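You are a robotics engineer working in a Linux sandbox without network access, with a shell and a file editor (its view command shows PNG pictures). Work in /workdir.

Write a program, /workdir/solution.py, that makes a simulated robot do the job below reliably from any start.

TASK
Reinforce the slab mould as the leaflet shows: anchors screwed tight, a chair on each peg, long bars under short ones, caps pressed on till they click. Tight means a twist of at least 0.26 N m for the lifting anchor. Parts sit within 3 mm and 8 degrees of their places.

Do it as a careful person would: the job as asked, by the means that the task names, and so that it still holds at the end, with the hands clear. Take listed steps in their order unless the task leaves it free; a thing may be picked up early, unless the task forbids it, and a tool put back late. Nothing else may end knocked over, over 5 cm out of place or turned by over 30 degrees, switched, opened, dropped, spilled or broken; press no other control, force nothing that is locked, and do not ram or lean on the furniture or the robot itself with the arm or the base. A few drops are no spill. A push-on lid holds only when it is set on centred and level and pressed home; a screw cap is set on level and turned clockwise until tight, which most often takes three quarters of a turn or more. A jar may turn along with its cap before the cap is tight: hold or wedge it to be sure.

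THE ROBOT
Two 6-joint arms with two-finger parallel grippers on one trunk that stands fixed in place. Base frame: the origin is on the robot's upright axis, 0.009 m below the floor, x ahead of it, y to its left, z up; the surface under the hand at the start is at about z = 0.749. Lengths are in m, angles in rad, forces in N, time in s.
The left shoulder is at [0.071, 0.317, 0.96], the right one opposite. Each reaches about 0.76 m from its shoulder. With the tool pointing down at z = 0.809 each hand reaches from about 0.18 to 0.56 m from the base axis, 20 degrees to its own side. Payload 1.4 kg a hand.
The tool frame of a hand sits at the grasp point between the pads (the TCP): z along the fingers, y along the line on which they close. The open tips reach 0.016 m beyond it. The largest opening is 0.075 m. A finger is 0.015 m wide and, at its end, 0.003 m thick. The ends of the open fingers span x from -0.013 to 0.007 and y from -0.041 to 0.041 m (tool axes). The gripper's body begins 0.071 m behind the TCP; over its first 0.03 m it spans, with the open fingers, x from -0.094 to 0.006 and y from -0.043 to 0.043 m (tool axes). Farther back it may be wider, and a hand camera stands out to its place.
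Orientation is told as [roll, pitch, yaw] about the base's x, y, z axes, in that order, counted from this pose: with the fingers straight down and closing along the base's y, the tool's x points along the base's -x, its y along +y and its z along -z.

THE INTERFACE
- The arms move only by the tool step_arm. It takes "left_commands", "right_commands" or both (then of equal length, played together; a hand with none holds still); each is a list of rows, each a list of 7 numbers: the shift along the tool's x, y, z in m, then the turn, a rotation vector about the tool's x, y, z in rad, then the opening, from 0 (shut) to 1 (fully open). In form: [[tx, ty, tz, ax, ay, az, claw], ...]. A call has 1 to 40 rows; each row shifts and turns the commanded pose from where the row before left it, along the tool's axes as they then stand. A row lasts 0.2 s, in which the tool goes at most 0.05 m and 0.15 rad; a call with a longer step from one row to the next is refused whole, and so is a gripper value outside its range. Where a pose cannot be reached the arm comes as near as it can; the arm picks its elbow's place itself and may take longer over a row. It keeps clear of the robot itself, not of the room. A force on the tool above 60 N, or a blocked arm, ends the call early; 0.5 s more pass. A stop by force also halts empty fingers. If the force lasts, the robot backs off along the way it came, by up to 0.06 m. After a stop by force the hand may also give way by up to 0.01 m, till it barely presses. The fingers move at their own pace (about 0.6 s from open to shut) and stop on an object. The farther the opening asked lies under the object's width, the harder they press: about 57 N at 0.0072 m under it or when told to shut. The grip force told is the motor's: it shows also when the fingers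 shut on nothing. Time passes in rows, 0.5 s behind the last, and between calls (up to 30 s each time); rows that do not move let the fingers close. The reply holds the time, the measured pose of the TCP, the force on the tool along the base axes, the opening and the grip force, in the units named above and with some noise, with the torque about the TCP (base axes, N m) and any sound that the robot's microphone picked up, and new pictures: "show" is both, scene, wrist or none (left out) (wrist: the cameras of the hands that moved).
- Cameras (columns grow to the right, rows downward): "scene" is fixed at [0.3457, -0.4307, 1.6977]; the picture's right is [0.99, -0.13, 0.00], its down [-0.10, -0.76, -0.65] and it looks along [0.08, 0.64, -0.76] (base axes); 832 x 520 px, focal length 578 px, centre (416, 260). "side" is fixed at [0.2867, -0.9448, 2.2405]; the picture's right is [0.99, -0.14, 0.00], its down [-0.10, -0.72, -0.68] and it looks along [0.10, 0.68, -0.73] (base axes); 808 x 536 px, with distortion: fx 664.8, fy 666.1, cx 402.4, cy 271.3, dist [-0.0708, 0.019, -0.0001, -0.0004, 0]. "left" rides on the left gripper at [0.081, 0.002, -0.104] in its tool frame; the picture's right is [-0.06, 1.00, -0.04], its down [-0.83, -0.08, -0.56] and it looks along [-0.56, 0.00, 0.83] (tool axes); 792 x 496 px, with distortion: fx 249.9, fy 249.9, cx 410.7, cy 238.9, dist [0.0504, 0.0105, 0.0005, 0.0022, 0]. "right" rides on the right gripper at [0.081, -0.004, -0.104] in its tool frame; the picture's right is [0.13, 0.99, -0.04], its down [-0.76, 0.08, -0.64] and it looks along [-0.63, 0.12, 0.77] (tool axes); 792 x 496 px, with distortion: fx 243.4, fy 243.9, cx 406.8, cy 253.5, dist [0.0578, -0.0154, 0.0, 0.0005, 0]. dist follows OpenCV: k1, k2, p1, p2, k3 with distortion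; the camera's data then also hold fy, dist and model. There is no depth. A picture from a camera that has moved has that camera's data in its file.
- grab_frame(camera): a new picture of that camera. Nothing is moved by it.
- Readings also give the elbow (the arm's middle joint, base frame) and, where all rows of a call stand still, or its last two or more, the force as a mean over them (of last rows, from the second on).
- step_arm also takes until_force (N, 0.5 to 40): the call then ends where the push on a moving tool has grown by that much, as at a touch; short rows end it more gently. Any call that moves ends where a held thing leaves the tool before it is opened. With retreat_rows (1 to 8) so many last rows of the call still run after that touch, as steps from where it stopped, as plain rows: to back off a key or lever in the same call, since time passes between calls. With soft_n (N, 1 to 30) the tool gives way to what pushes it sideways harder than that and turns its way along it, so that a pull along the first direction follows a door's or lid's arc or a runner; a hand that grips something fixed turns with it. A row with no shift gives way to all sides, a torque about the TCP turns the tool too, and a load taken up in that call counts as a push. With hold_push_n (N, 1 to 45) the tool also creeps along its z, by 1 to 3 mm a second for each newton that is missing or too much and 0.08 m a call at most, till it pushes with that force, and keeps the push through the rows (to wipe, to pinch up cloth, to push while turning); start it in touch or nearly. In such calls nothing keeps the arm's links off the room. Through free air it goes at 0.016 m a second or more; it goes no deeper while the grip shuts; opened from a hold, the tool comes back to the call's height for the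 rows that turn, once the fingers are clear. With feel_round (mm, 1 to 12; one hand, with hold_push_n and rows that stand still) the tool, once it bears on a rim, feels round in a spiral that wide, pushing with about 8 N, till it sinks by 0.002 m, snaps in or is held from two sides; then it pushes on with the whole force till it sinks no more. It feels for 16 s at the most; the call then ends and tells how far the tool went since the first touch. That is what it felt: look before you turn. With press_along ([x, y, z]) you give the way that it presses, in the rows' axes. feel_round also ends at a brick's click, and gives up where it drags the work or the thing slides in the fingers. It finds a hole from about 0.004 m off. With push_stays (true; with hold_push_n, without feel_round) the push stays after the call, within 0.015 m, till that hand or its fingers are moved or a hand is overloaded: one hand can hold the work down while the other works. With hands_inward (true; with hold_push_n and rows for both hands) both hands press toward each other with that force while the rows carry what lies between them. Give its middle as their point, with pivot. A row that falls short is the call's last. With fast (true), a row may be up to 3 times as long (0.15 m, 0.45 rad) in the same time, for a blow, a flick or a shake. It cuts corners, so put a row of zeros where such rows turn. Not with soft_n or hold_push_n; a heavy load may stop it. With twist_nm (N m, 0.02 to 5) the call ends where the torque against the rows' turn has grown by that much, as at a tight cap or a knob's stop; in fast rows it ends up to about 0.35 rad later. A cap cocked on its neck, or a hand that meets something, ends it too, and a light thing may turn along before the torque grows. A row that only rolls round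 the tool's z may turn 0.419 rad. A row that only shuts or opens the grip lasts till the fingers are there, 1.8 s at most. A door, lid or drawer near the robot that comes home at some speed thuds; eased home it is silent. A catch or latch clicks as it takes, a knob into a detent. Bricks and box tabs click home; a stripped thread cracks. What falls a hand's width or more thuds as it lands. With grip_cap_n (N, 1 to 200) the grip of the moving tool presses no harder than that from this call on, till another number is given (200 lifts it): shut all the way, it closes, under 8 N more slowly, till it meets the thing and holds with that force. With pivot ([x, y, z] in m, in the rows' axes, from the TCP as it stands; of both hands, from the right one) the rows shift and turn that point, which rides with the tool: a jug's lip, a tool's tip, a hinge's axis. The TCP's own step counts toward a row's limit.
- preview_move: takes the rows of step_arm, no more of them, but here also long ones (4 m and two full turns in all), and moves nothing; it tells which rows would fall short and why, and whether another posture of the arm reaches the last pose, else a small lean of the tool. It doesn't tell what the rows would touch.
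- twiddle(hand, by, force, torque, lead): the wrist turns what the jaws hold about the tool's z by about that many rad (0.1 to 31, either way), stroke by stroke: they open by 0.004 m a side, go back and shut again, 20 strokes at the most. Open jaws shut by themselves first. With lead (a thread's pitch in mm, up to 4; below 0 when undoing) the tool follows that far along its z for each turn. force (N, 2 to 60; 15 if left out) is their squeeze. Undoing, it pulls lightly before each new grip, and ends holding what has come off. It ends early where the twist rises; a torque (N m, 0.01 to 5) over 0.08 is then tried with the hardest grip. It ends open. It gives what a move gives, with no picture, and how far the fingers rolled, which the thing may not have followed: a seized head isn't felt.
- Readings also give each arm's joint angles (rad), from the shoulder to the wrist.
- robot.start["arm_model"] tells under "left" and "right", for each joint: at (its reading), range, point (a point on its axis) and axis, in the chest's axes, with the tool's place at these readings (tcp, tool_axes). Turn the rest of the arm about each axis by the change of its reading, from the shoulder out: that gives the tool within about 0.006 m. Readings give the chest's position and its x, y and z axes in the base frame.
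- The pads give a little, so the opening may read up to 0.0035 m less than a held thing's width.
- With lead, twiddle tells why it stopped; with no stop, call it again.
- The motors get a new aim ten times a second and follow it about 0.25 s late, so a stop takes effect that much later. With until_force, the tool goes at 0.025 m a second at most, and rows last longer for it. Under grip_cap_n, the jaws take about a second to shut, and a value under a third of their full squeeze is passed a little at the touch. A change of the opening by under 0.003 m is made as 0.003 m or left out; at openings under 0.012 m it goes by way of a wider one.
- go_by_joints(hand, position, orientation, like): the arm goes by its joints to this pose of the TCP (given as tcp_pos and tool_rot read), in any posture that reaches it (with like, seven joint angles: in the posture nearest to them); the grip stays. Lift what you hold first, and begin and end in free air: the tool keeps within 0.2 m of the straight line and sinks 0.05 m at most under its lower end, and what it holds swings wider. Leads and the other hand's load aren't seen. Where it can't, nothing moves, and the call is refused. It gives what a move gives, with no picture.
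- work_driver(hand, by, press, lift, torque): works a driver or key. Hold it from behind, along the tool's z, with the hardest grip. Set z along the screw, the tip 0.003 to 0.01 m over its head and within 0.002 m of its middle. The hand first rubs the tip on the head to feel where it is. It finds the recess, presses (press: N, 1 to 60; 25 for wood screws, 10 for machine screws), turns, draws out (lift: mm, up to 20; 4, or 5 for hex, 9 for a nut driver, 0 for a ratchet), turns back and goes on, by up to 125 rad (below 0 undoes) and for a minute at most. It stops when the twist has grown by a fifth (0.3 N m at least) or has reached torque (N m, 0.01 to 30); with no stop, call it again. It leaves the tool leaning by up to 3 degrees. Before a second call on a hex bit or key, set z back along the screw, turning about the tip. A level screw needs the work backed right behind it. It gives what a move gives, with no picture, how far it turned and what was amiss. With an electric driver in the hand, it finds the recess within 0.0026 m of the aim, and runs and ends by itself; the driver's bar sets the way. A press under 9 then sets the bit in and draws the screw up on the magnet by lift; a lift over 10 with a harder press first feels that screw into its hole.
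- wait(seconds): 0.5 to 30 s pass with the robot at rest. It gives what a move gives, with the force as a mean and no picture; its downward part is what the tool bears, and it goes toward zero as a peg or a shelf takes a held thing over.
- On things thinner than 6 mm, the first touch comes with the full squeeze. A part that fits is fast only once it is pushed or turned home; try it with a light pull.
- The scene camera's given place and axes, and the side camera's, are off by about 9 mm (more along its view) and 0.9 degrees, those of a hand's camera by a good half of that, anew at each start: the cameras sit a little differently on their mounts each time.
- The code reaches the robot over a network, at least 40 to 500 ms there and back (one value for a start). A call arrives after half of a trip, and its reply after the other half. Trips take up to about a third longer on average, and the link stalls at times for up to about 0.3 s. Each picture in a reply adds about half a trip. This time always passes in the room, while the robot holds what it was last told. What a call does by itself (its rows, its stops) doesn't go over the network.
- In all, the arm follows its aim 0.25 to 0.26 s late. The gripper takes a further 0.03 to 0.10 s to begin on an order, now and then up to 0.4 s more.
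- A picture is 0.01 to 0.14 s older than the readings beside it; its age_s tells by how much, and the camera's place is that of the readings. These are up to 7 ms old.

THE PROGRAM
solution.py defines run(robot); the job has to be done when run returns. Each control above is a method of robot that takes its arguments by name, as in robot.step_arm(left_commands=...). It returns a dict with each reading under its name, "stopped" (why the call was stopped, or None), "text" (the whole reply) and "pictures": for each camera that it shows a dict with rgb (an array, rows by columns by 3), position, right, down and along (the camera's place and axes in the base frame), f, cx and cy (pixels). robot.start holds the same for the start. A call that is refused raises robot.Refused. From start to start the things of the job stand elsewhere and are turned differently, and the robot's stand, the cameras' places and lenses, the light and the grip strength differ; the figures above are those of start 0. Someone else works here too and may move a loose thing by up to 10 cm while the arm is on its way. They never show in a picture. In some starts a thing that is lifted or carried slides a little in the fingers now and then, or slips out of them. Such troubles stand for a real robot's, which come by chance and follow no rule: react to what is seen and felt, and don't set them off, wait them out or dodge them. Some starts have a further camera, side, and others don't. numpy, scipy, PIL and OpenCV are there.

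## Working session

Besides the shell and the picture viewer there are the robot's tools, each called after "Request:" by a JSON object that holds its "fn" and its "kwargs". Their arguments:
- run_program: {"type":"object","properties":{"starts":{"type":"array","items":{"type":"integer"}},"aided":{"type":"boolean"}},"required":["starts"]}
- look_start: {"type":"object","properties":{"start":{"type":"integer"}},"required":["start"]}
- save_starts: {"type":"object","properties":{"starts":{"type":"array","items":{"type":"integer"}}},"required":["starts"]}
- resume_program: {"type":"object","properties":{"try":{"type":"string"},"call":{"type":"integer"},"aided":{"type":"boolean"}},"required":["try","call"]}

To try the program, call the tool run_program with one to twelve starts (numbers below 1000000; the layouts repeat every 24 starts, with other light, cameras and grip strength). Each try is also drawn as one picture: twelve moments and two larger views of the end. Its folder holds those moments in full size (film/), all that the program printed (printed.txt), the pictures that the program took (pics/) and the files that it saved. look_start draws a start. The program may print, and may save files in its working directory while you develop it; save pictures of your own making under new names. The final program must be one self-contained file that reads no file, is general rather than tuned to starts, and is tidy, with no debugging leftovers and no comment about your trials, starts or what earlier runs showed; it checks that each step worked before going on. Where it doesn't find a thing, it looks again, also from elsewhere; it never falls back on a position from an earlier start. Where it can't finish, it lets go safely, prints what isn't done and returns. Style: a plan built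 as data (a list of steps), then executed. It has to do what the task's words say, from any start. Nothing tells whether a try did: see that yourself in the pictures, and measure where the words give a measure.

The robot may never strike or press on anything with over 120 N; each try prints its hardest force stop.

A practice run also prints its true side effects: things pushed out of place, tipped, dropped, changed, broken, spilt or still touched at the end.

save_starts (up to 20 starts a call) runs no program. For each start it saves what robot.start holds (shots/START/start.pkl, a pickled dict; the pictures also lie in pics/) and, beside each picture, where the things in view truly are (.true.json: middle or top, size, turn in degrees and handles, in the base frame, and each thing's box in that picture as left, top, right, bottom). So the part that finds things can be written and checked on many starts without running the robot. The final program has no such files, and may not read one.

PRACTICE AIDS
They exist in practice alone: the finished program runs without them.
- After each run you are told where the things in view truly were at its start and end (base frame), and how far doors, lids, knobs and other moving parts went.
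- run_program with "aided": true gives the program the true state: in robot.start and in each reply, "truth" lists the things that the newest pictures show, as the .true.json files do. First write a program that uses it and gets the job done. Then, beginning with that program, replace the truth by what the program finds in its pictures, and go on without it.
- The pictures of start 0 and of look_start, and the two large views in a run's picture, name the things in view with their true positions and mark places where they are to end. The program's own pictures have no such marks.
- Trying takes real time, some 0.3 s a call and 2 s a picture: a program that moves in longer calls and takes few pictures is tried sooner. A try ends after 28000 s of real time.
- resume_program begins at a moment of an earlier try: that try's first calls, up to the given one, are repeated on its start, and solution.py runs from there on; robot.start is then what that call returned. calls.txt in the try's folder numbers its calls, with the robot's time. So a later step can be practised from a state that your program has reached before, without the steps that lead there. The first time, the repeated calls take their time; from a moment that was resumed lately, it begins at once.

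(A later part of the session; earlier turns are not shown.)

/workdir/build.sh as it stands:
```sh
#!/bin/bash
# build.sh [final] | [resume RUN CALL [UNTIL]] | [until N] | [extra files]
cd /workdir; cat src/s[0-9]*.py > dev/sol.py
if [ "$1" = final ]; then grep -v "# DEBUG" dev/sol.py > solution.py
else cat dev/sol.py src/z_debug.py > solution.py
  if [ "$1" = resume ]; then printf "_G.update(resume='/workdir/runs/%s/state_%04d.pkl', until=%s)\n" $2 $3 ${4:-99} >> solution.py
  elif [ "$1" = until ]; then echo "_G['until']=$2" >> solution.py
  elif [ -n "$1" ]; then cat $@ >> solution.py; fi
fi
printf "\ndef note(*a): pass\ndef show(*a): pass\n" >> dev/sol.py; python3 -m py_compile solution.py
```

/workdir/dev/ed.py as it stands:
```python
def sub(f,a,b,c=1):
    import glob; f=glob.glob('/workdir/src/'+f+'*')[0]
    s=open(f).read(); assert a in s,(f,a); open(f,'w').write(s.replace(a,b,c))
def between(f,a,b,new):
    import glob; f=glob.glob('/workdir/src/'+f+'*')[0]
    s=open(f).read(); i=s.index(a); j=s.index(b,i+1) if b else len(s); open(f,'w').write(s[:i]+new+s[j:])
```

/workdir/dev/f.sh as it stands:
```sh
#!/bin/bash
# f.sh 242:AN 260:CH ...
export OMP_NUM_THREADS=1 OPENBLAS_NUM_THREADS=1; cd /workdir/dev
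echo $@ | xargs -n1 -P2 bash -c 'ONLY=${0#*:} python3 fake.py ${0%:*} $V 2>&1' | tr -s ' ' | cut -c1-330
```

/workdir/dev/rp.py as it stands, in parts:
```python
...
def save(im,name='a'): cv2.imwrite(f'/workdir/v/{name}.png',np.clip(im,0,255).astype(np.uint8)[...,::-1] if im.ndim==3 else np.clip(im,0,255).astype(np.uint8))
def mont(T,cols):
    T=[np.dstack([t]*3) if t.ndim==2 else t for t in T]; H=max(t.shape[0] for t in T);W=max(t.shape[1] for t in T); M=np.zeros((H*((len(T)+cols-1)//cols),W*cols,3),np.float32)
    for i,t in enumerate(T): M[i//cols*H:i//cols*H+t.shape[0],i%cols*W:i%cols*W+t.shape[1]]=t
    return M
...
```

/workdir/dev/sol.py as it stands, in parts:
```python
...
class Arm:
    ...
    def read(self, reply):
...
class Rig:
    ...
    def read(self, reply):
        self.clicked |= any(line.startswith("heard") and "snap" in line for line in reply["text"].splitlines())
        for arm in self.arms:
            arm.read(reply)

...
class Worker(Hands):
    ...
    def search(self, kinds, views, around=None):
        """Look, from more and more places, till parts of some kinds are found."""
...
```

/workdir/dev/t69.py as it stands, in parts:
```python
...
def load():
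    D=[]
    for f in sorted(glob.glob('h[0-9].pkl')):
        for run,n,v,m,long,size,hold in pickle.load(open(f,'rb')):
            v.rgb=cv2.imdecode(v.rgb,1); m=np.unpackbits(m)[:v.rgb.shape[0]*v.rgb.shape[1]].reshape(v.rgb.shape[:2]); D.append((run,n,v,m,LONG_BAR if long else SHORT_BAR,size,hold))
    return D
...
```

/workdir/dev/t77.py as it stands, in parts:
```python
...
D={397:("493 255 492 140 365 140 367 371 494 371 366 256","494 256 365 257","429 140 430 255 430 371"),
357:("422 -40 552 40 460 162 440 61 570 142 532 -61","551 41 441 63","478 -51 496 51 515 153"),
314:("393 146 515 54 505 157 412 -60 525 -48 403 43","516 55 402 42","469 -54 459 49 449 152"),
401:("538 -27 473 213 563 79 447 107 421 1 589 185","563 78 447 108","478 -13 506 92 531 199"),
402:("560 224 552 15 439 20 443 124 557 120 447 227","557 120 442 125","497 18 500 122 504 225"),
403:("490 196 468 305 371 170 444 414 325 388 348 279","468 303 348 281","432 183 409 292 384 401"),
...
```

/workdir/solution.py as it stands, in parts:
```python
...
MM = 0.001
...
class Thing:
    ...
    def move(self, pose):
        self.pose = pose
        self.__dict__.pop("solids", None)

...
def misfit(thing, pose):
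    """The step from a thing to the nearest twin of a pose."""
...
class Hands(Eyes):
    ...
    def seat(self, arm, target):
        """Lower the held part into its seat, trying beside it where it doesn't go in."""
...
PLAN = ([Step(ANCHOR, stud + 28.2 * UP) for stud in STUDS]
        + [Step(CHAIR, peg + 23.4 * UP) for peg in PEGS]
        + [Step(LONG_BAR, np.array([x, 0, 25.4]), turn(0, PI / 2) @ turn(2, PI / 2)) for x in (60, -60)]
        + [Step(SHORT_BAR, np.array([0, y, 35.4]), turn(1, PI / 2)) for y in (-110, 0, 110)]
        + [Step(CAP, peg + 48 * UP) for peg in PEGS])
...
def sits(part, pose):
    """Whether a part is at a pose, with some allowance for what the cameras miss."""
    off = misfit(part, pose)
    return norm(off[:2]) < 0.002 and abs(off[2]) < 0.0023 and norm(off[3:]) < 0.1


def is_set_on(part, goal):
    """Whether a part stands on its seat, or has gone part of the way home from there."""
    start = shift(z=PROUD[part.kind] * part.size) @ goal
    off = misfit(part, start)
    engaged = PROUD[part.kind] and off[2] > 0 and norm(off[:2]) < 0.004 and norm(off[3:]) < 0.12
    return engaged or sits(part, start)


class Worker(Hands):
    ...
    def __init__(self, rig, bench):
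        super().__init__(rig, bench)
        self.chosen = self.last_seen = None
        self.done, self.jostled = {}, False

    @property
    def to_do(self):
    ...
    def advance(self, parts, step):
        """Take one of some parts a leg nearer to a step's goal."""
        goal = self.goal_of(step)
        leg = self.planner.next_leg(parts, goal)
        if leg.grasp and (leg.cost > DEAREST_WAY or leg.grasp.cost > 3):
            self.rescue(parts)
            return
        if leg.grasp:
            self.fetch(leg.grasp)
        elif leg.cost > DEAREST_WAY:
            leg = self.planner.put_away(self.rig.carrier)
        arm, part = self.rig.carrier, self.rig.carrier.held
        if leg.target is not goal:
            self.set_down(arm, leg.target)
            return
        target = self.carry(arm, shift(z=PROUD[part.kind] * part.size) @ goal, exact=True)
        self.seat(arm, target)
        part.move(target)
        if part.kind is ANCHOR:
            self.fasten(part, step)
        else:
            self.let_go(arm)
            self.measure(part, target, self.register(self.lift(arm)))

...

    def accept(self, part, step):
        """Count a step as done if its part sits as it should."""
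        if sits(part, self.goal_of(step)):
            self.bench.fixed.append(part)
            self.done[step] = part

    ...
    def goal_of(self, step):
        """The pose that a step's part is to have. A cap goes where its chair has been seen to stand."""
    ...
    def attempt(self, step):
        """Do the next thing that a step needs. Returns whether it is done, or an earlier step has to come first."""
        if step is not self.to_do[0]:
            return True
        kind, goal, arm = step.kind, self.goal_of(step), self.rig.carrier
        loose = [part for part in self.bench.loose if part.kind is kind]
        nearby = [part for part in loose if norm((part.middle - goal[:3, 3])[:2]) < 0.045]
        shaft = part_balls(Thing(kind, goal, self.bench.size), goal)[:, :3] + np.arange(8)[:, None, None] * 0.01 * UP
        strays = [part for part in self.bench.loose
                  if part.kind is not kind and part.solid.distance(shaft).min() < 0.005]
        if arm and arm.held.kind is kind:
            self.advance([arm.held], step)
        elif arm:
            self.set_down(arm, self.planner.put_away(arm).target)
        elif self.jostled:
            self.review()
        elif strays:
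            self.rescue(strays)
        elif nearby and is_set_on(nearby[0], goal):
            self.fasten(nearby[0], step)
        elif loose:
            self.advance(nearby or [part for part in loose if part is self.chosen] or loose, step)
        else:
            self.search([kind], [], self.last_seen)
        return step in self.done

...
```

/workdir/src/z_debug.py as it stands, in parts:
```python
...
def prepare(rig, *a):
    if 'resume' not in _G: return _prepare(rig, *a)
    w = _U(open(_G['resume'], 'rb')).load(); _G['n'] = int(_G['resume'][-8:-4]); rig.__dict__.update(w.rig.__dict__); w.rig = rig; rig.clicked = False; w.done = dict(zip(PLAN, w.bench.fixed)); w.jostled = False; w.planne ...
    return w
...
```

View /workdir/v/a.png

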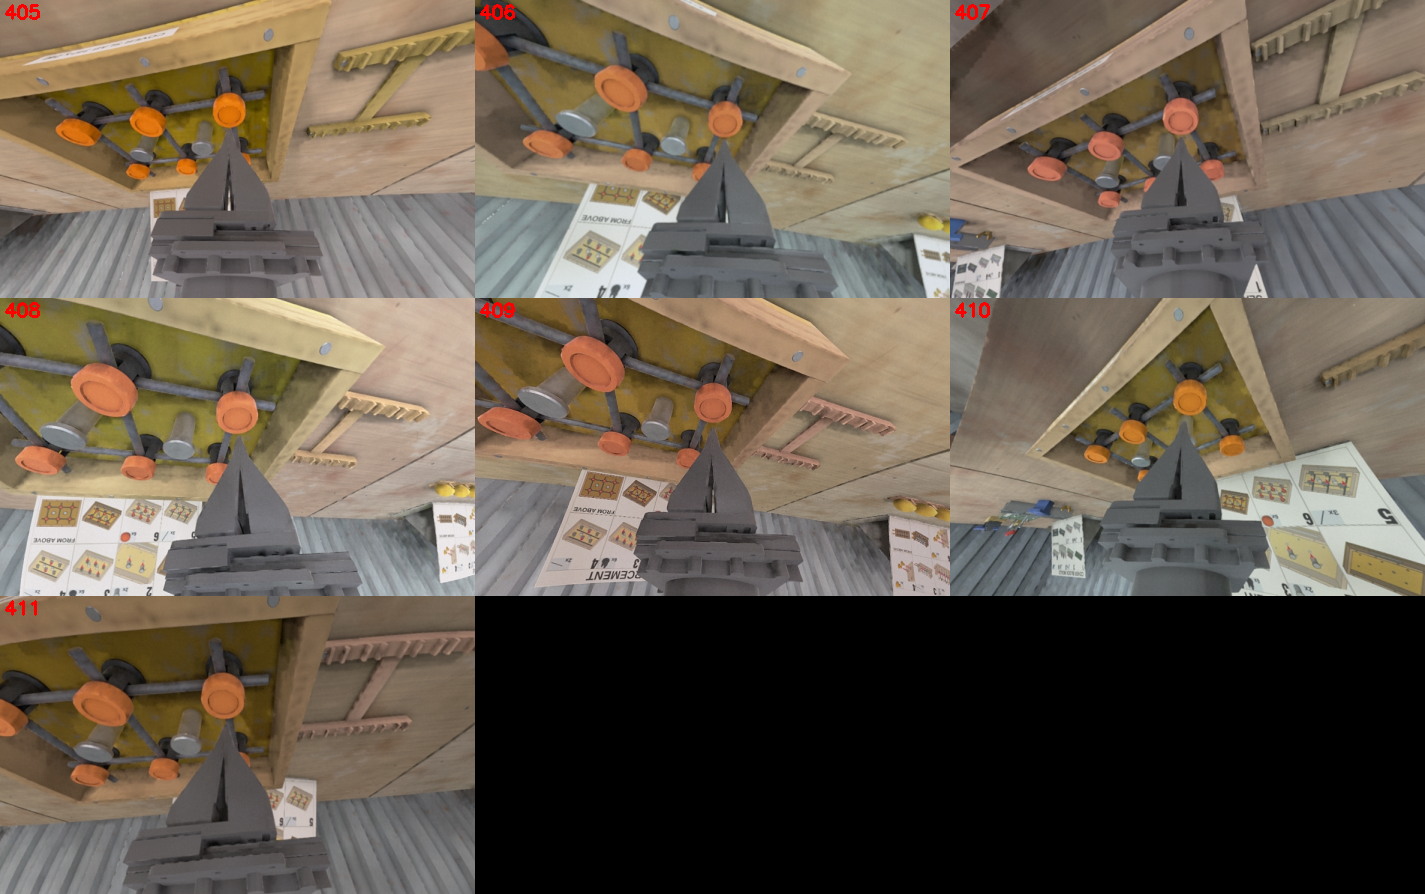

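```bash
cd /workdir/dev && cat > t83.py <<'E'
import numpy as np,re
exec(open('t77.py').read().split('A=[]')[0])
R=[]
for s,d in D.items():
    c,l,sh=[np.array(x.split(),float).reshape(-1,2) for x in d]; m=c.mean(0); y=np.linalg.svd(c-m)[2][0]; y*=np.sign(y[1]); x=np.array([y[1],-y[0]]); k=np.abs((c-m)@y).sum()/440
    T=np.vstack([l,sh])-m; T=np.c_[T@x,T@y]-k*np.array([[60,0],[-60,0],[0,-110],[0,0],[0,110]])
    M={}; ends=[]; CH={}
    for line in open(f'../runs/044_start{s}/notes.txt'):
        w=line.split()
        if w[1]=='STEP': step=int(w[2]); name=' '.join(w[3:7])
        if w[1]=='end': ends.append((int(w[0]),*map(float,w[2:])))
        v=lambda:list(map(float,re.search(r'\[(.*)\]',line)[1].split()))
        if 'SITS chair' in line and name not in CH and name.startswith('chair'): CH[name]=v()[:2]
        if 'SITS long' in line and step in(8,9) or 'SITS short' in line and step in (10,11,12): M[step]=(v(),[e[1:] for e in ends if e[0]==int(w[0])])
    print(s,'chairs seen at',np.mean(list(CH.values()),0).round(2))
    for i in range(5):
        v,E=M[8+i]; E=np.array(E); wt=(E[:,2]>.08)/(.4+2*abs(E[:,1]))**2; slide=(wt@E[:,3])/(wt.sum()+.05); err=v[int(i<2)]-T[i,int(i<2)]
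        out=(E[:,3]-slide+err)*E[:,0]; R+=[(i<2,*e[:3],o) for e,o in zip(E,out)]
        if i>=2: print('   err %4.1f dz %4.1f |'%(err,v[2]),' '.join('%+d s%.2f r%.2f %4.1f;'%(*e[:3],o) for e,o in zip(E,out)))
R=np.array(R); R=R[R[:,3]>.08]
for L in (1,0):
  for sg in (1,-1):
    print('long' if L else 'short',sg,[ '%.1f..: n%d %.2f±%.2f'%(a,len(q),q.mean(),q.std()) for a,b in ((-.8,-.5),(-.5,-.25),(-.25,-.08),(-.08,.08),(.08,.5)) for q in [R[(R[:,0]==L)&(R[:,1]==sg)&(R[:,2]>a)&(R[:,2]<=b),4]] if len(q)])
E
python3 t83.py; grep -n "def edge_offsets" -A16 ../src/*.py | cut -d- -f3- | cut -c1-130; grep -n "def tint" -A5 ../src/*.py | cut -d- -f3-
```

```text
397 chairs seen at [-0.65 -0.03]
   err -1.4 dz -0.5 | +1 s-0.02 r0.47 -1.6; -1 s-0.12 r0.83  1.0;
   err -0.2 dz -0.9 | +1 s0.00 r0.56 -0.3; -1 s-0.05 r0.59  0.0;
   err  0.5 dz -0.6 | -1 s-0.13 r0.88 -0.2; +1 s0.03 r0.55  0.5; -1 s-0.02 r0.92 -0.6;
357 chairs seen at [-0.34 -0.35]
   err  0.7 dz -0.5 | -1 s-0.03 r0.52 -1.0; +1 s-0.11 r0.47 -0.0;
   err -0.6 dz -0.8 | -1 s0.06 r0.43  0.9; +1 s-0.06 r0.43 -0.4;
   err -0.8 dz -1.2 | -1 s-0.61 r0.43  1.9; +1 s-0.15 r0.45 -1.4; -1 s0.07 r0.29  0.4;
314 chairs seen at [-0.42 -0.25]
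   err -1.0 dz -1.0 | +1 s-0.04 r0.41 -1.2; -1 s0.01 r0.39  0.9; +1 s-0.71 r0.18 -0.7;
   err -0.6 dz -1.0 | +1 s0.00 r0.34 -0.7; -1 s-0.05 r0.54  0.4;
   err -0.3 dz -1.9 | +1 s0.02 r0.43 -0.1; -1 s-0.09 r0.54  0.4; +1 s-0.68 r0.11 -2.1;
401 chairs seen at [-0.43 -0.07]
   err -0.5 dz -1.0 | -1 s0.09 r0.52  0.4; +1 s-0.00 r0.31 -0.5; -1 s-0.56 r0.33  0.7;
   err -0.3 dz -0.1 | +1 s-0.72 r0.16 -0.2; -1 s-0.02 r0.59  0.9; +1 s0.02 r0.44  0.2;
   err  0.3 dz -0.9 | +1 s-0.72 r0.23 -1.0; -1 s0.01 r0.19 -0.8; +1 s-0.10 r0.48 -0.6;
402 chairs seen at [-0.33  0.07]
   err -0.9 dz -0.8 | -1 s0.12 r0.61  1.0; -1 s-0.73 r0.37  2.1; +1 s-0.06 r0.68 -1.0; -1 s0.01 r0.64  0.7;
   err  0.1 dz -2.0 | -1 s0.06 r0.62  0.2; +1 s0.05 r0.61  0.3;
   err  0.2 dz -1.0 | +1 s-0.01 r0.62  0.6; -1 s0.08 r0.42  0.5; +1 s-0.73 r0.16  0.5;
403 chairs seen at [-0.41  0.39]
   err -1.7 dz -0.9 | +1 s-0.05 r0.42 -1.7; -1 s0.03 r0.46  1.7;
   err -1.0 dz -0.5 | -1 s0.06 r0.38  1.0; +1 s-0.00 r0.43 -1.0;
   err  0.3 dz -1.4 | -1 s-0.05 r0.50 -0.1; +1 s-0.09 r0.42  0.5; -1 s-0.68 r0.34  0.3;
404 chairs seen at [-0.42 -0.15]
   err -1.2 dz -0.5 | +1 s-0.05 r0.35 -1.2; -1 s0.07 r0.38  1.2;
   err -1.2 dz -0.9 | -1 s0.02 r0.49  1.4; +1 s-0.11 r0.37 -0.7;
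   err -0.3 dz -0.2 | +1 s-0.00 r0.43 -0.4; -1 s0.00 r0.31  0.1;
long 1 ['-0.2..: n1 -0.30±0.00', '-0.1..: n12 -0.50±0.71', '0.1..: n1 -1.15±0.00']
long -1 ['-0.2..: n3 0.47±0.52', '-0.1..: n9 0.18±0.40', '0.1..: n1 1.12±0.00']
short 1 ['-0.8..: n5 -0.70±0.86', '-0.2..: n5 -0.43±0.64', '-0.1..: n16 -0.53±0.70']
short -1 ['-0.8..: n4 1.26±0.76', '-0.2..: n3 0.40±0.50', '-0.1..: n18 0.43±0.73', '0.1..: n2 0.70±0.27']
../src/s3_view.py:133:def edge_offsets(profiles, offsets, strength):
    """Where each profile rises most steeply, and by how much it rises there."""
    rise = strength(np.gradient(cv2.GaussianBlur(profiles.astype(np.float32), (25, 1), 2.5), axis=1) * 10)
    peaks = (rise >= np.roll(rise, 1, 1)) & (rise >= np.roll(rise, -1, 1))
    merit = rise * peaks * (1 - 0.5 * (offsets / offsets[-9]) ** 2)
    best = merit[:, 8:-8].argmax(1) + 8
    return offsets[best], (rise * peaks)[np.arange(len(best)), best]


def across(pixels, normals, span):
    """Offsets and pixel places along each normal, four to a pixel."""
    offsets = np.arange(-4 * round(span) - 8, 4 * round(span) + 9) / 4
    return offsets, pixels[:, None] + normals[:, None] * offsets[:, None]


../src/s3_view.py:31:def tint(colour, a, b):
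    """Balance of two colour channels, which light and shade leave much the same."""
    return (colour[..., a] - colour[..., b]) / (colour[..., a] + colour[..., b] + 12)


class View:
```

```bash
cd /workdir/dev && python3 - <<'E'
import glob,json,cv2,numpy as np
from rp import mont,save
F=sorted(glob.glob('../runs/047_start411/pics/*.json'),key=lambda f:int(f.split('/')[-1].split('_')[0])); print(len(F),json.load(open(F[-1])).keys(),F[-1])
T=[]
for f in F[-72:-40]:
    im=cv2.resize(cv2.imread(f[:-5]+'.png')[...,::-1],(172,108),interpolation=cv2.INTER_AREA).copy(); cv2.putText(im,f.split('/')[-1][:-5],(2,12),0,.45,(255,255,255)); T.append(im)
save(mont(T,8))
E
grep -c step_arm ../runs/047_start411/calls.txt
```

```text
205 dict_keys(['position', 'right', 'down', 'along', 'f', 'cx', 'cy', 'fy', 'dist', 'model', 'age_s']) ../runs/047_start411/pics/946_left.json
747
```

View /workdir/v/a.png

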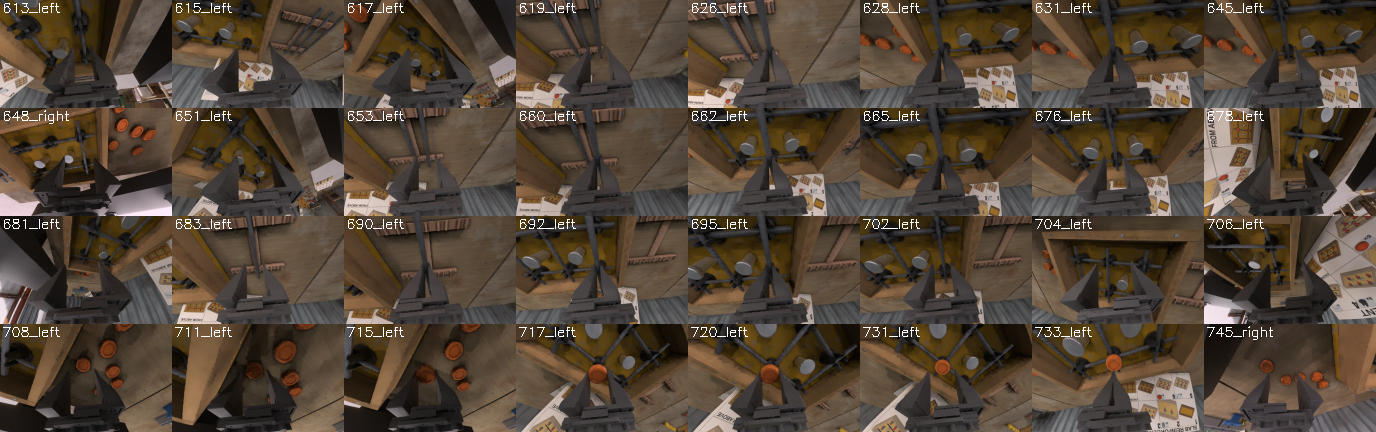

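```bash
cd /workdir && cp solution.py final_047.py && printf 'def run(robot):\n    pass\n' > solution.py
```

```text
(no output)
```

Request:
{"fn": "resume_program", "kwargs": {"try": "047_start411", "call": 660}}

```text
start 411: the program ran to its end; ended at 1537 s after 0 calls; force stops 0; side effects: slab cap3 is still touched; picture: runs/048_start411/film.png
truly, at the start (base frame, m): bar chair middle [0.559, -0.112, 0.756], turned 174.0 degrees; bar chair middle [0.328, -0.168, 0.756], turned 172.0 degrees; bar chair middle [0.61, -0.311, 0.756], turned 93.0 degrees; bar chair middle [0.501, -0.271, 0.756], turned -20.0 degrees; bar chair middle [0.612, -0.2, 0.756], turned 104.0 degrees; bar chair middle [0.205, 0.02, 0.756], turned 132.0 degrees; short ribbed bar middle [0.494, 0.509, 0.754], turned -103.0 degrees; short ribbed bar middle [0.485, 0.468, 0.754], turned -103.0 degrees; short ribbed bar middle [0.475, 0.426, 0.754], turned -103.0 degrees; long ribbed bar middle [0.467, 0.387, 0.753], turned -103.0 degrees; long ribbed bar middle [0.458, 0.346, 0.753], turned -103.0 degrees; chair cap middle [0.36, -0.231, 0.74], turned 82.0 degrees; chair cap middle [0.407, -0.179, 0.74], turned -43.0 degrees; chair cap middle [0.326, -0.278, 0.74], turned 89.0 degrees; chair cap middle [0.226, -0.097, 0.74], turned 119.0 degrees; chair cap middle [0.471, -0.179, 0.74], turned -116.0 degrees
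truly, at the end (base frame, m): bar chair middle [0.317, 0.007, 0.778], turned -103.0 degrees; bar chair middle [0.464, 0.091, 0.778], turned 167.0 degrees; bar chair middle [0.342, 0.118, 0.778], turned 167.0 degrees; bar chair middle [0.439, -0.021, 0.778], turned 167.0 degrees; bar chair middle [0.49, 0.203, 0.778], turned 77.0 degrees; bar chair middle [0.367, 0.231, 0.778], turned 77.0 degrees; short ribbed bar middle [0.378, -0.007, 0.79], turned -103.0 degrees; short ribbed bar middle [0.404, 0.105, 0.79], turned -103.0 degrees; short ribbed bar middle [0.431, 0.216, 0.79], turned -103.0 degrees; long ribbed bar middle [0.343, 0.12, 0.78], turned -13.0 degrees; long ribbed bar middle [0.463, 0.091, 0.78], turned -13.0 degrees; chair cap middle [0.36, -0.231, 0.74], turned 82.0 degrees; chair cap middle [0.407, -0.179, 0.74], turned -43.0 degrees; chair cap middle [0.326, -0.278, 0.74], turned 89.0 degrees; chair cap middle [0.344, -0.136, 0.796], turned 149.0 degrees; chair cap middle [0.471, -0.179, 0.74], turned -116.0 degrees
```

Request:
{"fn": "resume_program", "kwargs": {"try": "044_start403", "call": 552}}

```text
start 403: the program ran to its end; ended at 1317 s after 0 calls; force stops 0; side effects: none; picture: runs/049_start403/film.png
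truly, at the start (base frame, m): bar chair middle [0.338, 0.051, 0.762], turned 5.0 degrees; bar chair middle [0.459, 0.002, 0.762], turned 144.0 degrees; bar chair middle [0.551, -0.076, 0.762], turned -83.0 degrees; bar chair middle [0.28, 0.065, 0.762], turned 94.0 degrees; bar chair middle [0.549, 0.101, 0.762], turned -119.0 degrees; bar chair middle [0.455, -0.178, 0.762], turned -104.0 degrees; short ribbed bar middle [0.322, 0.696, 0.76], turned -78.0 degrees; short ribbed bar middle [0.331, 0.654, 0.76], turned -78.0 degrees; short ribbed bar middle [0.339, 0.614, 0.76], turned -78.0 degrees; long ribbed bar middle [0.347, 0.576, 0.76], turned -78.0 degrees; long ribbed bar middle [0.356, 0.536, 0.76], turned -78.0 degrees; chair cap middle [0.238, 0.309, 0.747], turned 0.0 degrees; chair cap middle [0.378, -0.003, 0.747], turned 168.0 degrees; chair cap middle [0.675, -0.012, 0.747], turned -164.0 degrees; chair cap middle [0.619, 0.252, 0.747], turned 158.0 degrees; chair cap middle [0.27, 0.153, 0.747], turned 161.0 degrees
truly, at the end (base frame, m): bar chair middle [0.491, 0.196, 0.784], turned -168.0 degrees; bar chair middle [0.468, 0.305, 0.784], turned 12.0 degrees; bar chair middle [0.371, 0.169, 0.784], turned 12.0 degrees; bar chair middle [0.445, 0.415, 0.784], turned -168.0 degrees; bar chair middle [0.324, 0.389, 0.784], turned -79.0 degrees; bar chair middle [0.347, 0.28, 0.784], turned -168.0 degrees; short ribbed bar middle [0.432, 0.183, 0.795], turned -78.0 degrees; short ribbed bar middle [0.409, 0.292, 0.795], turned -78.0 degrees; short ribbed bar middle [0.384, 0.402, 0.795], turned -78.0 degrees; long ribbed bar middle [0.469, 0.303, 0.785], turned -168.0 degrees; long ribbed bar middle [0.348, 0.281, 0.785], turned -168.0 degrees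; chair cap middle [0.238, 0.309, 0.747], turned 0.0 degrees; chair cap middle [0.378, -0.003, 0.747], turned 168.0 degrees; chair cap middle [0.675, -0.012, 0.747], turned -164.0 degrees; chair cap middle [0.619, 0.252, 0.747], turned 158.0 degrees; chair cap middle [0.27, 0.153, 0.747], turned 161.0 degrees
```

```bash
cd /workdir && ./build.sh final && cmp solution.py final_047.py
```

```text
(no output)
```

```bash
cd /workdir/dev && python3 - <<'E'
from ed import *
sub('s9','''        self.done, self.jostled = {}, False
''','''        self.done, self.jostled = {}, False
        self.seatings = dict.fromkeys(PLAN, 0)
''')
sub('s9','''        self.seat(arm, target)
        part.move(target)
''','''        self.seat(arm, target)
        self.seatings[step] += 1
        part.move(target)
''')
sub('s9','''    def accept(self, part, step):''','''    def is_centred(self, part, step):
        """Whether a bar, which nothing guides along its length, is near enough to its place not to be laid anew."""
        along = misfit(part, self.goal_of(step))[:3] @ part.axis
        return part.kind not in BARS or abs(along) < (0.9 + 0.2 * self.seatings[step]) * MM

    def accept(self, part, step):''')
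sub('s9','''        if sits(part, self.goal_of(step)):
''','''        if sits(part, self.goal_of(step)) and self.is_centred(part, step):
''')
sub('s9','''        elif nearby and is_set_on(nearby[0], goal):''','''        elif nearby and is_set_on(nearby[0], goal) and self.is_centred(nearby[0], step):''')
sub('z_debug','w.jostled = False;','w.jostled = False; w.seatings = dict.fromkeys(PLAN, 0);')
E
cd ..; python3 - <<'E'
import glob,re
for f in sorted(glob.glob('runs/04[0246]_*/notes.txt')+glob.glob('runs/03[789]_*/notes.txt')):
    for blk in re.split(r'\n(?=\d+ STEP)',open(f).read()):
        if re.match(r'\d+ STEP \d+ (long|short)',blk) and len(re.findall(r' inspect (?:long|short) bar 0\.[5-9]',blk))>1 and len(re.findall(' seat ',blk))>1:
            after=blk[blk.index(' seat '):]
            print(f[5:17],blk.split()[3],'legs',re.findall(r'(?:LEG \w+|ODD|PUSH) (\S+)',after),'troubles',len(re.findall('TROUBLE',after)),re.findall(r'SITS \w+ bar \[(\S+ \S+)',blk)[-1:])
E
./build.sh; timeout 300 dev/f.sh 243:CHLOSHCA 244:ANCHLOSHCA | cut -c1-250; ./build.sh final;  grep -cE "note\(|show\(|DEBUG|open\(|pickle" solution.py; awk 'length>120' solution.py | wc -l
```

```text
037_start324 short legs ['1.28'] troubles 0 ['1.2 -0.5']
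037_start325 short legs ['1.28'] troubles 0 ['-0.6 -0.2']
037_start326 short legs ['1.30'] troubles 0 ['0.6 -0.1']
037_start334 long legs ['1.76'] troubles 0 ['-0.1 0.5']
039_start338 short legs ['1.51'] troubles 0 ['0.1 0.2']
039_start343 short legs ['1.30'] troubles 0 ['-0.8 0.0']
039_start343 short legs ['1.31'] troubles 0 ['-0.4 0.8']
039_start357 short legs ['1.34'] troubles 0 ['0.7 0.6']
040_start361 short legs ['1.28'] troubles 0 ['1.4 -0.8']
040_start364 short legs ['1.31'] troubles 0 ['-0.6 -0.6']
040_start364 short legs ['2.17'] troubles 0 ['-0.3 -0.7']
040_start365 long legs ['2.18'] troubles 0 ['-0.102 -0.348']
040_start368 short legs ['1.31'] troubles 0 ['1.4 -0.2']
040_start371 long legs ['1.87'] troubles 0 ['0.2 0.2']
040_start378 long legs ['1.86'] troubles 0 ['0.5 -0.3']
042_start394 short legs ['1.31'] troubles 0 ['0.8 -0.4']
042_start395 short legs ['1.33'] troubles 0 ['-0.9 -0.3']
042_start400 short legs ['1.28'] troubles 0 ['0.3 -0.3']
044_start314 short legs ['1.32'] troubles 0 ['-0.8 -0.5']
044_start357 long legs ['2.30'] troubles 0 ['-1.1 -0.229']
044_start401 long legs ['1.75'] troubles 0 ['0.077 0.666']
044_start402 long legs ['1.82'] troubles 0 ['-0.8 1.3']
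044_start402 short legs ['1.33'] troubles 0 ['0.3 -0.3']
044_start404 long legs ['2.20'] troubles 0 ['-0.102 0.015']
044_start404 long legs ['1.77', '1.67'] troubles 0 ['0.8 1.4']
244 AN r4r1 r4r2 CH r2 r1 r2 r1 r1 r2 LO l5r3 l4r2 SH l4r1 l4r1 l5r2 CA r2 r2 r3 r2 r2 r2 | calls 607 looks 149 (0.0042, 'cap advance seat servo') 31 s
243 AN CH l2 r1 r3 r2 r2 ASIDE0.6SHOVE6.7l9ODD0.8l3l1 LO l2 l2 SH l1 l1 l2 CA r2 r2 l2 r2 r2 l3 | calls 420 looks 121 (0.0, 'chair grasp take grip') 67 s
0
0
```

Request:
{"fn": "run_program", "kwargs": {"starts": [412,413,414,415,416,417,418]}}

```text
start 412: the program ran to its end; ended at 6805 s after 3756 calls; force stops 0; side effects: none; picture: runs/050_start412/film.png
truly, at the start (base frame, m): bar chair middle [0.492, -0.497, 0.774], turned 143.0 degrees; bar chair middle [0.272, -0.548, 0.774], turned 67.0 degrees; bar chair middle [0.594, -0.643, 0.774], turned -136.0 degrees; bar chair middle [0.256, -0.297, 0.774], turned -152.0 degrees; bar chair middle [0.317, -0.36, 0.774], turned 107.0 degrees; bar chair middle [0.3, -0.422, 0.774], turned 55.0 degrees; short ribbed bar middle [0.756, 0.19, 0.771], turned -123.0 degrees; short ribbed bar middle [0.733, 0.155, 0.771], turned -123.0 degrees; short ribbed bar middle [0.71, 0.119, 0.771], turned -123.0 degrees; long ribbed bar middle [0.687, 0.083, 0.771], turned -123.0 degrees; long ribbed bar middle [0.664, 0.047, 0.771], turned -123.0 degrees; chair cap middle [0.426, -0.391, 0.757], turned 3.0 degrees; chair cap middle [0.451, -0.576, 0.757], turned -74.0 degrees; chair cap middle [0.608, -0.504, 0.757], turned -14.0 degrees; chair cap middle [0.352, -0.532, 0.757], turned 108.0 degrees; chair cap middle [0.525, -0.443, 0.757], turned 148.0 degrees
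truly, at the end (base frame, m): bar chair middle [0.397, -0.232, 0.801], turned -146.0 degrees; bar chair middle [0.649, -0.096, 0.796], turned 57.0 degrees; bar chair middle [0.54, -0.027, 0.796], turned -136.0 degrees; bar chair middle [0.479, -0.126, 0.796], turned -81.0 degrees; bar chair middle [0.523, -0.293, 0.796], turned -123.0 degrees; bar chair middle [0.586, -0.195, 0.796], turned 147.0 degrees; short ribbed bar middle [0.756, 0.19, 0.771], turned -123.0 degrees; short ribbed bar middle [0.733, 0.155, 0.771], turned -123.0 degrees; short ribbed bar middle [0.71, 0.119, 0.771], turned -123.0 degrees; long ribbed bar middle [0.587, -0.195, 0.797], turned 147.0 degrees; long ribbed bar middle [0.413, -0.491, 0.754], turned 58.0 degrees; chair cap middle [0.426, -0.391, 0.757], turned 3.0 degrees; chair cap middle [0.451, -0.576, 0.757], turned -74.0 degrees; chair cap middle [0.608, -0.504, 0.757], turned -14.0 degrees; chair cap middle [0.352, -0.532, 0.757], turned 108.0 degrees; chair cap middle [0.525, -0.443, 0.757], turned 148.0 degrees
Stopped: the right hand has met something. Not done: long bar at -60, 0 mm; short bar at 0, -110 mm; short bar at 0, 0 mm; short bar at 0, 110 mm; cap at 60, 0 mm; cap at 60, -110 mm; cap at 60, 110 mm; cap at -60, 0 mm; cap at -60, -110 mm; cap at -60, 110 mm.

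start 413: the program ran to its end; ended at 1955 s after 861 calls; force stops 0; side effects: none; picture: runs/050_start413/film.png
truly, at the start (base frame, m): bar chair middle [0.581, 0.042, 0.762], turned 20.0 degrees; bar chair middle [0.628, -0.013, 0.762], turned 41.0 degrees; bar chair middle [0.45, -0.507, 0.762], turned 90.0 degrees; bar chair middle [0.249, -0.306, 0.762], turned 108.0 degrees; bar chair middle [0.606, -0.281, 0.762], turned 0.0 degrees; bar chair middle [0.274, -0.382, 0.762], turned 56.0 degrees; short ribbed bar middle [0.368, 0.406, 0.759], turned -85.0 degrees; short ribbed bar middle [0.371, 0.364, 0.759], turned -85.0 degrees; short ribbed bar middle [0.375, 0.323, 0.759], turned -85.0 degrees; long ribbed bar middle [0.378, 0.282, 0.759], turned -85.0 degrees; long ribbed bar middle [0.381, 0.24, 0.759], turned -85.0 degrees; chair cap middle [0.662, -0.41, 0.746], turned -95.0 degrees; chair cap middle [0.414, -0.231, 0.746], turned 122.0 degrees; chair cap middle [0.394, -0.37, 0.746], turned -102.0 degrees; chair cap middle [0.619, -0.161, 0.746], turned 163.0 degrees; chair cap middle [0.438, -0.333, 0.746], turned 77.0 degrees
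truly, at the end (base frame, m): bar chair middle [0.348, -0.125, 0.784], turned 4.0 degrees; bar chair middle [0.33, 0.102, 0.784], turned 5.0 degrees; bar chair middle [0.463, -0.001, 0.784], turned -85.0 degrees; bar chair middle [0.34, -0.011, 0.784], turned 93.0 degrees; bar chair middle [0.455, 0.111, 0.784], turned 4.0 degrees; bar chair middle [0.472, -0.115, 0.784], turned -85.0 degrees; short ribbed bar middle [0.412, -0.12, 0.795], turned -85.0 degrees; short ribbed bar middle [0.402, -0.006, 0.795], turned -85.0 degrees; short ribbed bar middle [0.392, 0.107, 0.795], turned -86.0 degrees; long ribbed bar middle [0.464, -0.001, 0.785], turned -176.0 degrees; long ribbed bar middle [0.34, -0.01, 0.785], turned -175.0 degrees; chair cap middle [0.348, -0.125, 0.81], turned -140.0 degrees; chair cap middle [0.34, -0.011, 0.81], turned -114.0 degrees; chair cap middle [0.472, -0.115, 0.81], turned 90.0 degrees; chair cap middle [0.33, 0.102, 0.81], turned 141.0 degrees; chair cap middle [0.463, -0.001, 0.81], turned 134.0 degrees

start 414: the program ran to its end; ended at 4352 s after 1419 calls; force stops 0; side effects: none; picture: runs/050_start414/film.png
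truly, at the start (base frame, m): bar chair middle [0.359, -0.312, 0.757], turned 60.0 degrees; bar chair middle [0.615, -0.14, 0.757], turned 66.0 degrees; bar chair middle [0.425, -0.363, 0.757], turned 71.0 degrees; bar chair middle [0.692, -0.142, 0.757], turned -22.0 degrees; bar chair middle [0.38, -0.205, 0.757], turned 130.0 degrees; bar chair middle [0.542, -0.258, 0.757], turned 10.0 degrees; short ribbed bar middle [0.484, 0.566, 0.754], turned -95.0 degrees; short ribbed bar middle [0.481, 0.528, 0.754], turned -95.0 degrees; short ribbed bar middle [0.478, 0.489, 0.754], turned -95.0 degrees; long ribbed bar middle [0.474, 0.45, 0.754], turned -95.0 degrees; long ribbed bar middle [0.471, 0.41, 0.754], turned -95.0 degrees; chair cap middle [0.495, -0.09, 0.742], turned 93.0 degrees; chair cap middle [0.311, -0.034, 0.742], turned 176.0 degrees; chair cap middle [0.434, -0.115, 0.742], turned 11.0 degrees; chair cap middle [0.364, -0.077, 0.742], turned -125.0 degrees; chair cap middle [0.272, 0.272, 0.742], turned 133.0 degrees
truly, at the end (base frame, m): bar chair middle [0.392, 0.164, 0.777], turned 75.0 degrees; bar chair middle [0.382, 0.057, 0.777], turned 176.0 degrees; bar chair middle [0.517, 0.261, 0.777], turned 177.0 degrees; bar chair middle [0.4, 0.27, 0.777], turned 85.0 degrees; bar chair middle [0.507, 0.154, 0.777], turned -95.0 degrees; bar chair middle [0.498, 0.048, 0.777], turned 85.0 degrees; short ribbed bar middle [0.484, 0.566, 0.754], turned -95.0 degrees; short ribbed bar middle [0.481, 0.528, 0.754], turned -95.0 degrees; short ribbed bar middle [0.478, 0.489, 0.754], turned -95.0 degrees; long ribbed bar middle [0.478, 0.143, 0.801], turned -101.0 degrees; long ribbed bar middle [0.503, 0.408, 0.754], turned 85.0 degrees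; chair cap middle [0.495, -0.09, 0.742], turned 93.0 degrees; chair cap middle [0.311, -0.034, 0.742], turned 176.0 degrees; chair cap middle [0.434, -0.115, 0.742], turned 11.0 degrees; chair cap middle [0.364, -0.077, 0.742], turned -125.0 degrees; chair cap middle [0.272, 0.272, 0.742], turned 133.0 degrees
Stopped: the left hand has met something. Not done: long bar at 60, 0 mm; long bar at -60, 0 mm; short bar at 0, -110 mm; short bar at 0, 0 mm; short bar at 0, 110 mm; cap at 60, 0 mm; cap at 60, -110 mm; cap at 60, 110 mm; cap at -60, 0 mm; cap at -60, -110 mm; cap at -60, 110 mm.

start 415: the program ran to its end; ended at 1695 s after 869 calls; force stops 0; side effects: none; picture: runs/050_start415/film.png
truly, at the start (base frame, m): bar chair middle [0.632, 0.206, 0.767], turned 58.0 degrees; bar chair middle [0.631, -0.019, 0.767], turned -98.0 degrees; bar chair middle [0.274, 0.339, 0.767], turned 23.0 degrees; bar chair middle [0.443, -0.128, 0.767], turned -8.0 degrees; bar chair middle [0.628, 0.121, 0.767], turned 113.0 degrees; bar chair middle [0.263, 0.061, 0.767], turned -8.0 degrees; short ribbed bar middle [0.384, 0.78, 0.765], turned -84.0 degrees; short ribbed bar middle [0.388, 0.741, 0.765], turned -84.0 degrees; short ribbed bar middle [0.393, 0.7, 0.765], turned -84.0 degrees; long ribbed bar middle [0.397, 0.662, 0.765], turned -84.0 degrees; long ribbed bar middle [0.402, 0.623, 0.765], turned -84.0 degrees; chair cap middle [0.562, 0.179, 0.752], turned -97.0 degrees; chair cap middle [0.45, 0.058, 0.752], turned 165.0 degrees; chair cap middle [0.326, 0.009, 0.752], turned 112.0 degrees; chair cap middle [0.383, 0.124, 0.752], turned 28.0 degrees; chair cap middle [0.287, 0.148, 0.752], turned -179.0 degrees
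truly, at the end (base frame, m): bar chair middle [0.371, 0.367, 0.788], turned 95.0 degrees; bar chair middle [0.382, 0.258, 0.788], turned -84.0 degrees; bar chair middle [0.359, 0.474, 0.788], turned 5.0 degrees; bar chair middle [0.5, 0.271, 0.788], turned 7.0 degrees; bar chair middle [0.477, 0.487, 0.788], turned -173.0 degrees; bar chair middle [0.488, 0.38, 0.788], turned 5.0 degrees; short ribbed bar middle [0.429, 0.374, 0.799], turned -84.0 degrees; short ribbed bar middle [0.442, 0.264, 0.799], turned -84.0 degrees; short ribbed bar middle [0.416, 0.481, 0.799], turned -84.0 degrees; long ribbed bar middle [0.371, 0.367, 0.789], turned 6.0 degrees; long ribbed bar middle [0.489, 0.379, 0.789], turned -174.0 degrees; chair cap middle [0.359, 0.474, 0.813], turned 28.0 degrees; chair cap middle [0.488, 0.38, 0.813], turned -139.0 degrees; chair cap middle [0.5, 0.271, 0.813], turned 12.0 degrees; chair cap middle [0.477, 0.487, 0.813], turned 119.0 degrees; chair cap middle [0.371, 0.367, 0.813], turned 12.0 degrees

start 416: the program ran to its end; ended at 2017 s after 891 calls; force stops 0; side effects: none; picture: runs/050_start416/film.png
truly, at the start (base frame, m): bar chair middle [0.292, -0.242, 0.765], turned 39.0 degrees; bar chair middle [0.734, -0.204, 0.765], turned 112.0 degrees; bar chair middle [0.615, -0.355, 0.765], turned 47.0 degrees; bar chair middle [0.473, -0.284, 0.765], turned 167.0 degrees; bar chair middle [0.392, -0.407, 0.765], turned 61.0 degrees; bar chair middle [0.369, -0.324, 0.765], turned -167.0 degrees; short ribbed bar middle [0.457, 0.409, 0.762], turned -92.0 degrees; short ribbed bar middle [0.456, 0.37, 0.762], turned -92.0 degrees; short ribbed bar middle [0.455, 0.33, 0.762], turned -92.0 degrees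; long ribbed bar middle [0.454, 0.288, 0.762], turned -92.0 degrees; long ribbed bar middle [0.452, 0.248, 0.762], turned -92.0 degrees; chair cap middle [0.49, -0.415, 0.749], turned 79.0 degrees; chair cap middle [0.641, -0.193, 0.749], turned -136.0 degrees; chair cap middle [0.709, -0.442, 0.749], turned 80.0 degrees; chair cap middle [0.391, -0.232, 0.749], turned 148.0 degrees; chair cap middle [0.478, -0.476, 0.749], turned 98.0 degrees
truly, at the end (base frame, m): bar chair middle [0.381, -0.11, 0.786], turned 89.0 degrees; bar chair middle [0.388, 0.111, 0.786], turned 88.0 degrees; bar chair middle [0.509, 0.109, 0.786], turned 88.0 degrees; bar chair middle [0.384, 0.001, 0.786], turned 178.0 degrees; bar chair middle [0.501, -0.113, 0.786], turned 178.0 degrees; bar chair middle [0.505, -0.002, 0.786], turned -92.0 degrees; short ribbed bar middle [0.442, -0.111, 0.797], turned -91.0 degrees; short ribbed bar middle [0.444, -0.001, 0.797], turned -91.0 degrees; short ribbed bar middle [0.449, 0.11, 0.797], turned -91.0 degrees; long ribbed bar middle [0.504, -0.003, 0.787], turned 178.0 degrees; long ribbed bar middle [0.384, 0.001, 0.787], turned 178.0 degrees; chair cap middle [0.384, 0.001, 0.811], turned -150.0 degrees; chair cap middle [0.381, -0.11, 0.811], turned -103.0 degrees; chair cap middle [0.388, 0.111, 0.811], turned 90.0 degrees; chair cap middle [0.501, -0.113, 0.811], turned 16.0 degrees; chair cap middle [0.505, -0.002, 0.811], turned 53.0 degrees

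start 417: the program ran to its end; ended at 2071 s after 894 calls; force stops 0; side effects: none; picture: runs/050_start417/film.png
truly, at the start (base frame, m): bar chair middle [0.563, -0.29, 0.769], turned 69.0 degrees; bar chair middle [0.564, -0.373, 0.769], turned 158.0 degrees; bar chair middle [0.337, -0.567, 0.769], turned -120.0 degrees; bar chair middle [0.271, -0.472, 0.769], turned -10.0 degrees; bar chair middle [0.534, -0.503, 0.769], turned -47.0 degrees; bar chair middle [0.44, -0.579, 0.769], turned -115.0 degrees; short ribbed bar middle [0.405, 0.151, 0.766], turned -92.0 degrees; short ribbed bar middle [0.403, 0.111, 0.766], turned -92.0 degrees; short ribbed bar middle [0.402, 0.07, 0.766], turned -92.0 degrees; long ribbed bar middle [0.4, 0.029, 0.766], turned -92.0 degrees; long ribbed bar middle [0.399, -0.012, 0.766], turned -92.0 degrees; chair cap middle [0.311, -0.619, 0.753], turned 157.0 degrees; chair cap middle [0.655, -0.571, 0.753], turned -173.0 degrees; chair cap middle [0.56, -0.585, 0.753], turned -10.0 degrees; chair cap middle [0.497, -0.637, 0.753], turned 114.0 degrees; chair cap middle [0.227, -0.609, 0.753], turned -136.0 degrees
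truly, at the end (base frame, m): bar chair middle [0.325, -0.37, 0.79], turned 88.0 degrees; bar chair middle [0.456, -0.149, 0.79], turned 87.0 degrees; bar chair middle [0.451, -0.263, 0.79], turned -92.0 degrees; bar chair middle [0.332, -0.146, 0.79], turned 88.0 degrees; bar chair middle [0.329, -0.258, 0.79], turned 88.0 degrees; bar chair middle [0.448, -0.375, 0.79], turned -93.0 degrees; short ribbed bar middle [0.39, -0.261, 0.801], turned -92.0 degrees; short ribbed bar middle [0.387, -0.374, 0.801], turned -92.0 degrees; short ribbed bar middle [0.394, -0.148, 0.801], turned -92.0 degrees; long ribbed bar middle [0.328, -0.257, 0.791], turned 178.0 degrees; long ribbed bar middle [0.452, -0.263, 0.791], turned -2.0 degrees; chair cap middle [0.451, -0.263, 0.816], turned -70.0 degrees; chair cap middle [0.332, -0.146, 0.816], turned -39.0 degrees; chair cap middle [0.325, -0.37, 0.816], turned 170.0 degrees; chair cap middle [0.329, -0.258, 0.816], turned 80.0 degrees; chair cap middle [0.456, -0.149, 0.816], turned -61.0 degrees

start 418: the program ran to its end; ended at 2417 s after 943 calls; force stops 0; side effects: none; picture: runs/050_start418/film.png
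truly, at the start (base frame, m): bar chair middle [0.587, -0.092, 0.761], turned -123.0 degrees; bar chair middle [0.691, -0.235, 0.761], turned -152.0 degrees; bar chair middle [0.534, -0.18, 0.761], turned 110.0 degrees; bar chair middle [0.51, -0.402, 0.761], turned -21.0 degrees; bar chair middle [0.268, -0.155, 0.761], turned 79.0 degrees; bar chair middle [0.64, -0.372, 0.761], turned -77.0 degrees; short ribbed bar middle [0.402, 0.482, 0.758], turned -90.0 degrees; short ribbed bar middle [0.402, 0.443, 0.758], turned -90.0 degrees; short ribbed bar middle [0.402, 0.404, 0.758], turned -90.0 degrees; long ribbed bar middle [0.402, 0.364, 0.758], turned -90.0 degrees; long ribbed bar middle [0.402, 0.325, 0.758], turned -90.0 degrees; chair cap middle [0.211, -0.036, 0.746], turned -106.0 degrees; chair cap middle [0.565, -0.012, 0.746], turned -86.0 degrees; chair cap middle [0.21, -0.143, 0.746], turned 177.0 degrees; chair cap middle [0.404, -0.193, 0.746], turned -13.0 degrees; chair cap middle [0.34, -0.181, 0.746], turned -121.0 degrees
truly, at the end (base frame, m): bar chair middle [0.344, 0.18, 0.781], turned -89.0 degrees; bar chair middle [0.345, -0.035, 0.781], turned -91.0 degrees; bar chair middle [0.345, 0.072, 0.781], turned -179.0 degrees; bar chair middle [0.462, -0.035, 0.781], turned 90.0 degrees; bar chair middle [0.461, 0.073, 0.781], turned 90.0 degrees; bar chair middle [0.461, 0.181, 0.781], turned 0.0 degrees; short ribbed bar middle [0.404, -0.035, 0.792], turned -90.0 degrees; short ribbed bar middle [0.403, 0.073, 0.792], turned -90.0 degrees; short ribbed bar middle [0.403, 0.18, 0.792], turned -89.0 degrees; long ribbed bar middle [0.462, 0.072, 0.783], turned -180.0 degrees; long ribbed bar middle [0.344, 0.072, 0.783], turned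 -180.0 degrees; chair cap middle [0.345, -0.035, 0.806], turned -55.0 degrees; chair cap middle [0.344, 0.18, 0.806], turned -165.0 degrees; chair cap middle [0.345, 0.072, 0.806], turned -172.0 degrees; chair cap middle [0.461, 0.181, 0.806], turned -70.0 degrees; chair cap middle [0.461, 0.073, 0.806], turned -64.0 degrees
```

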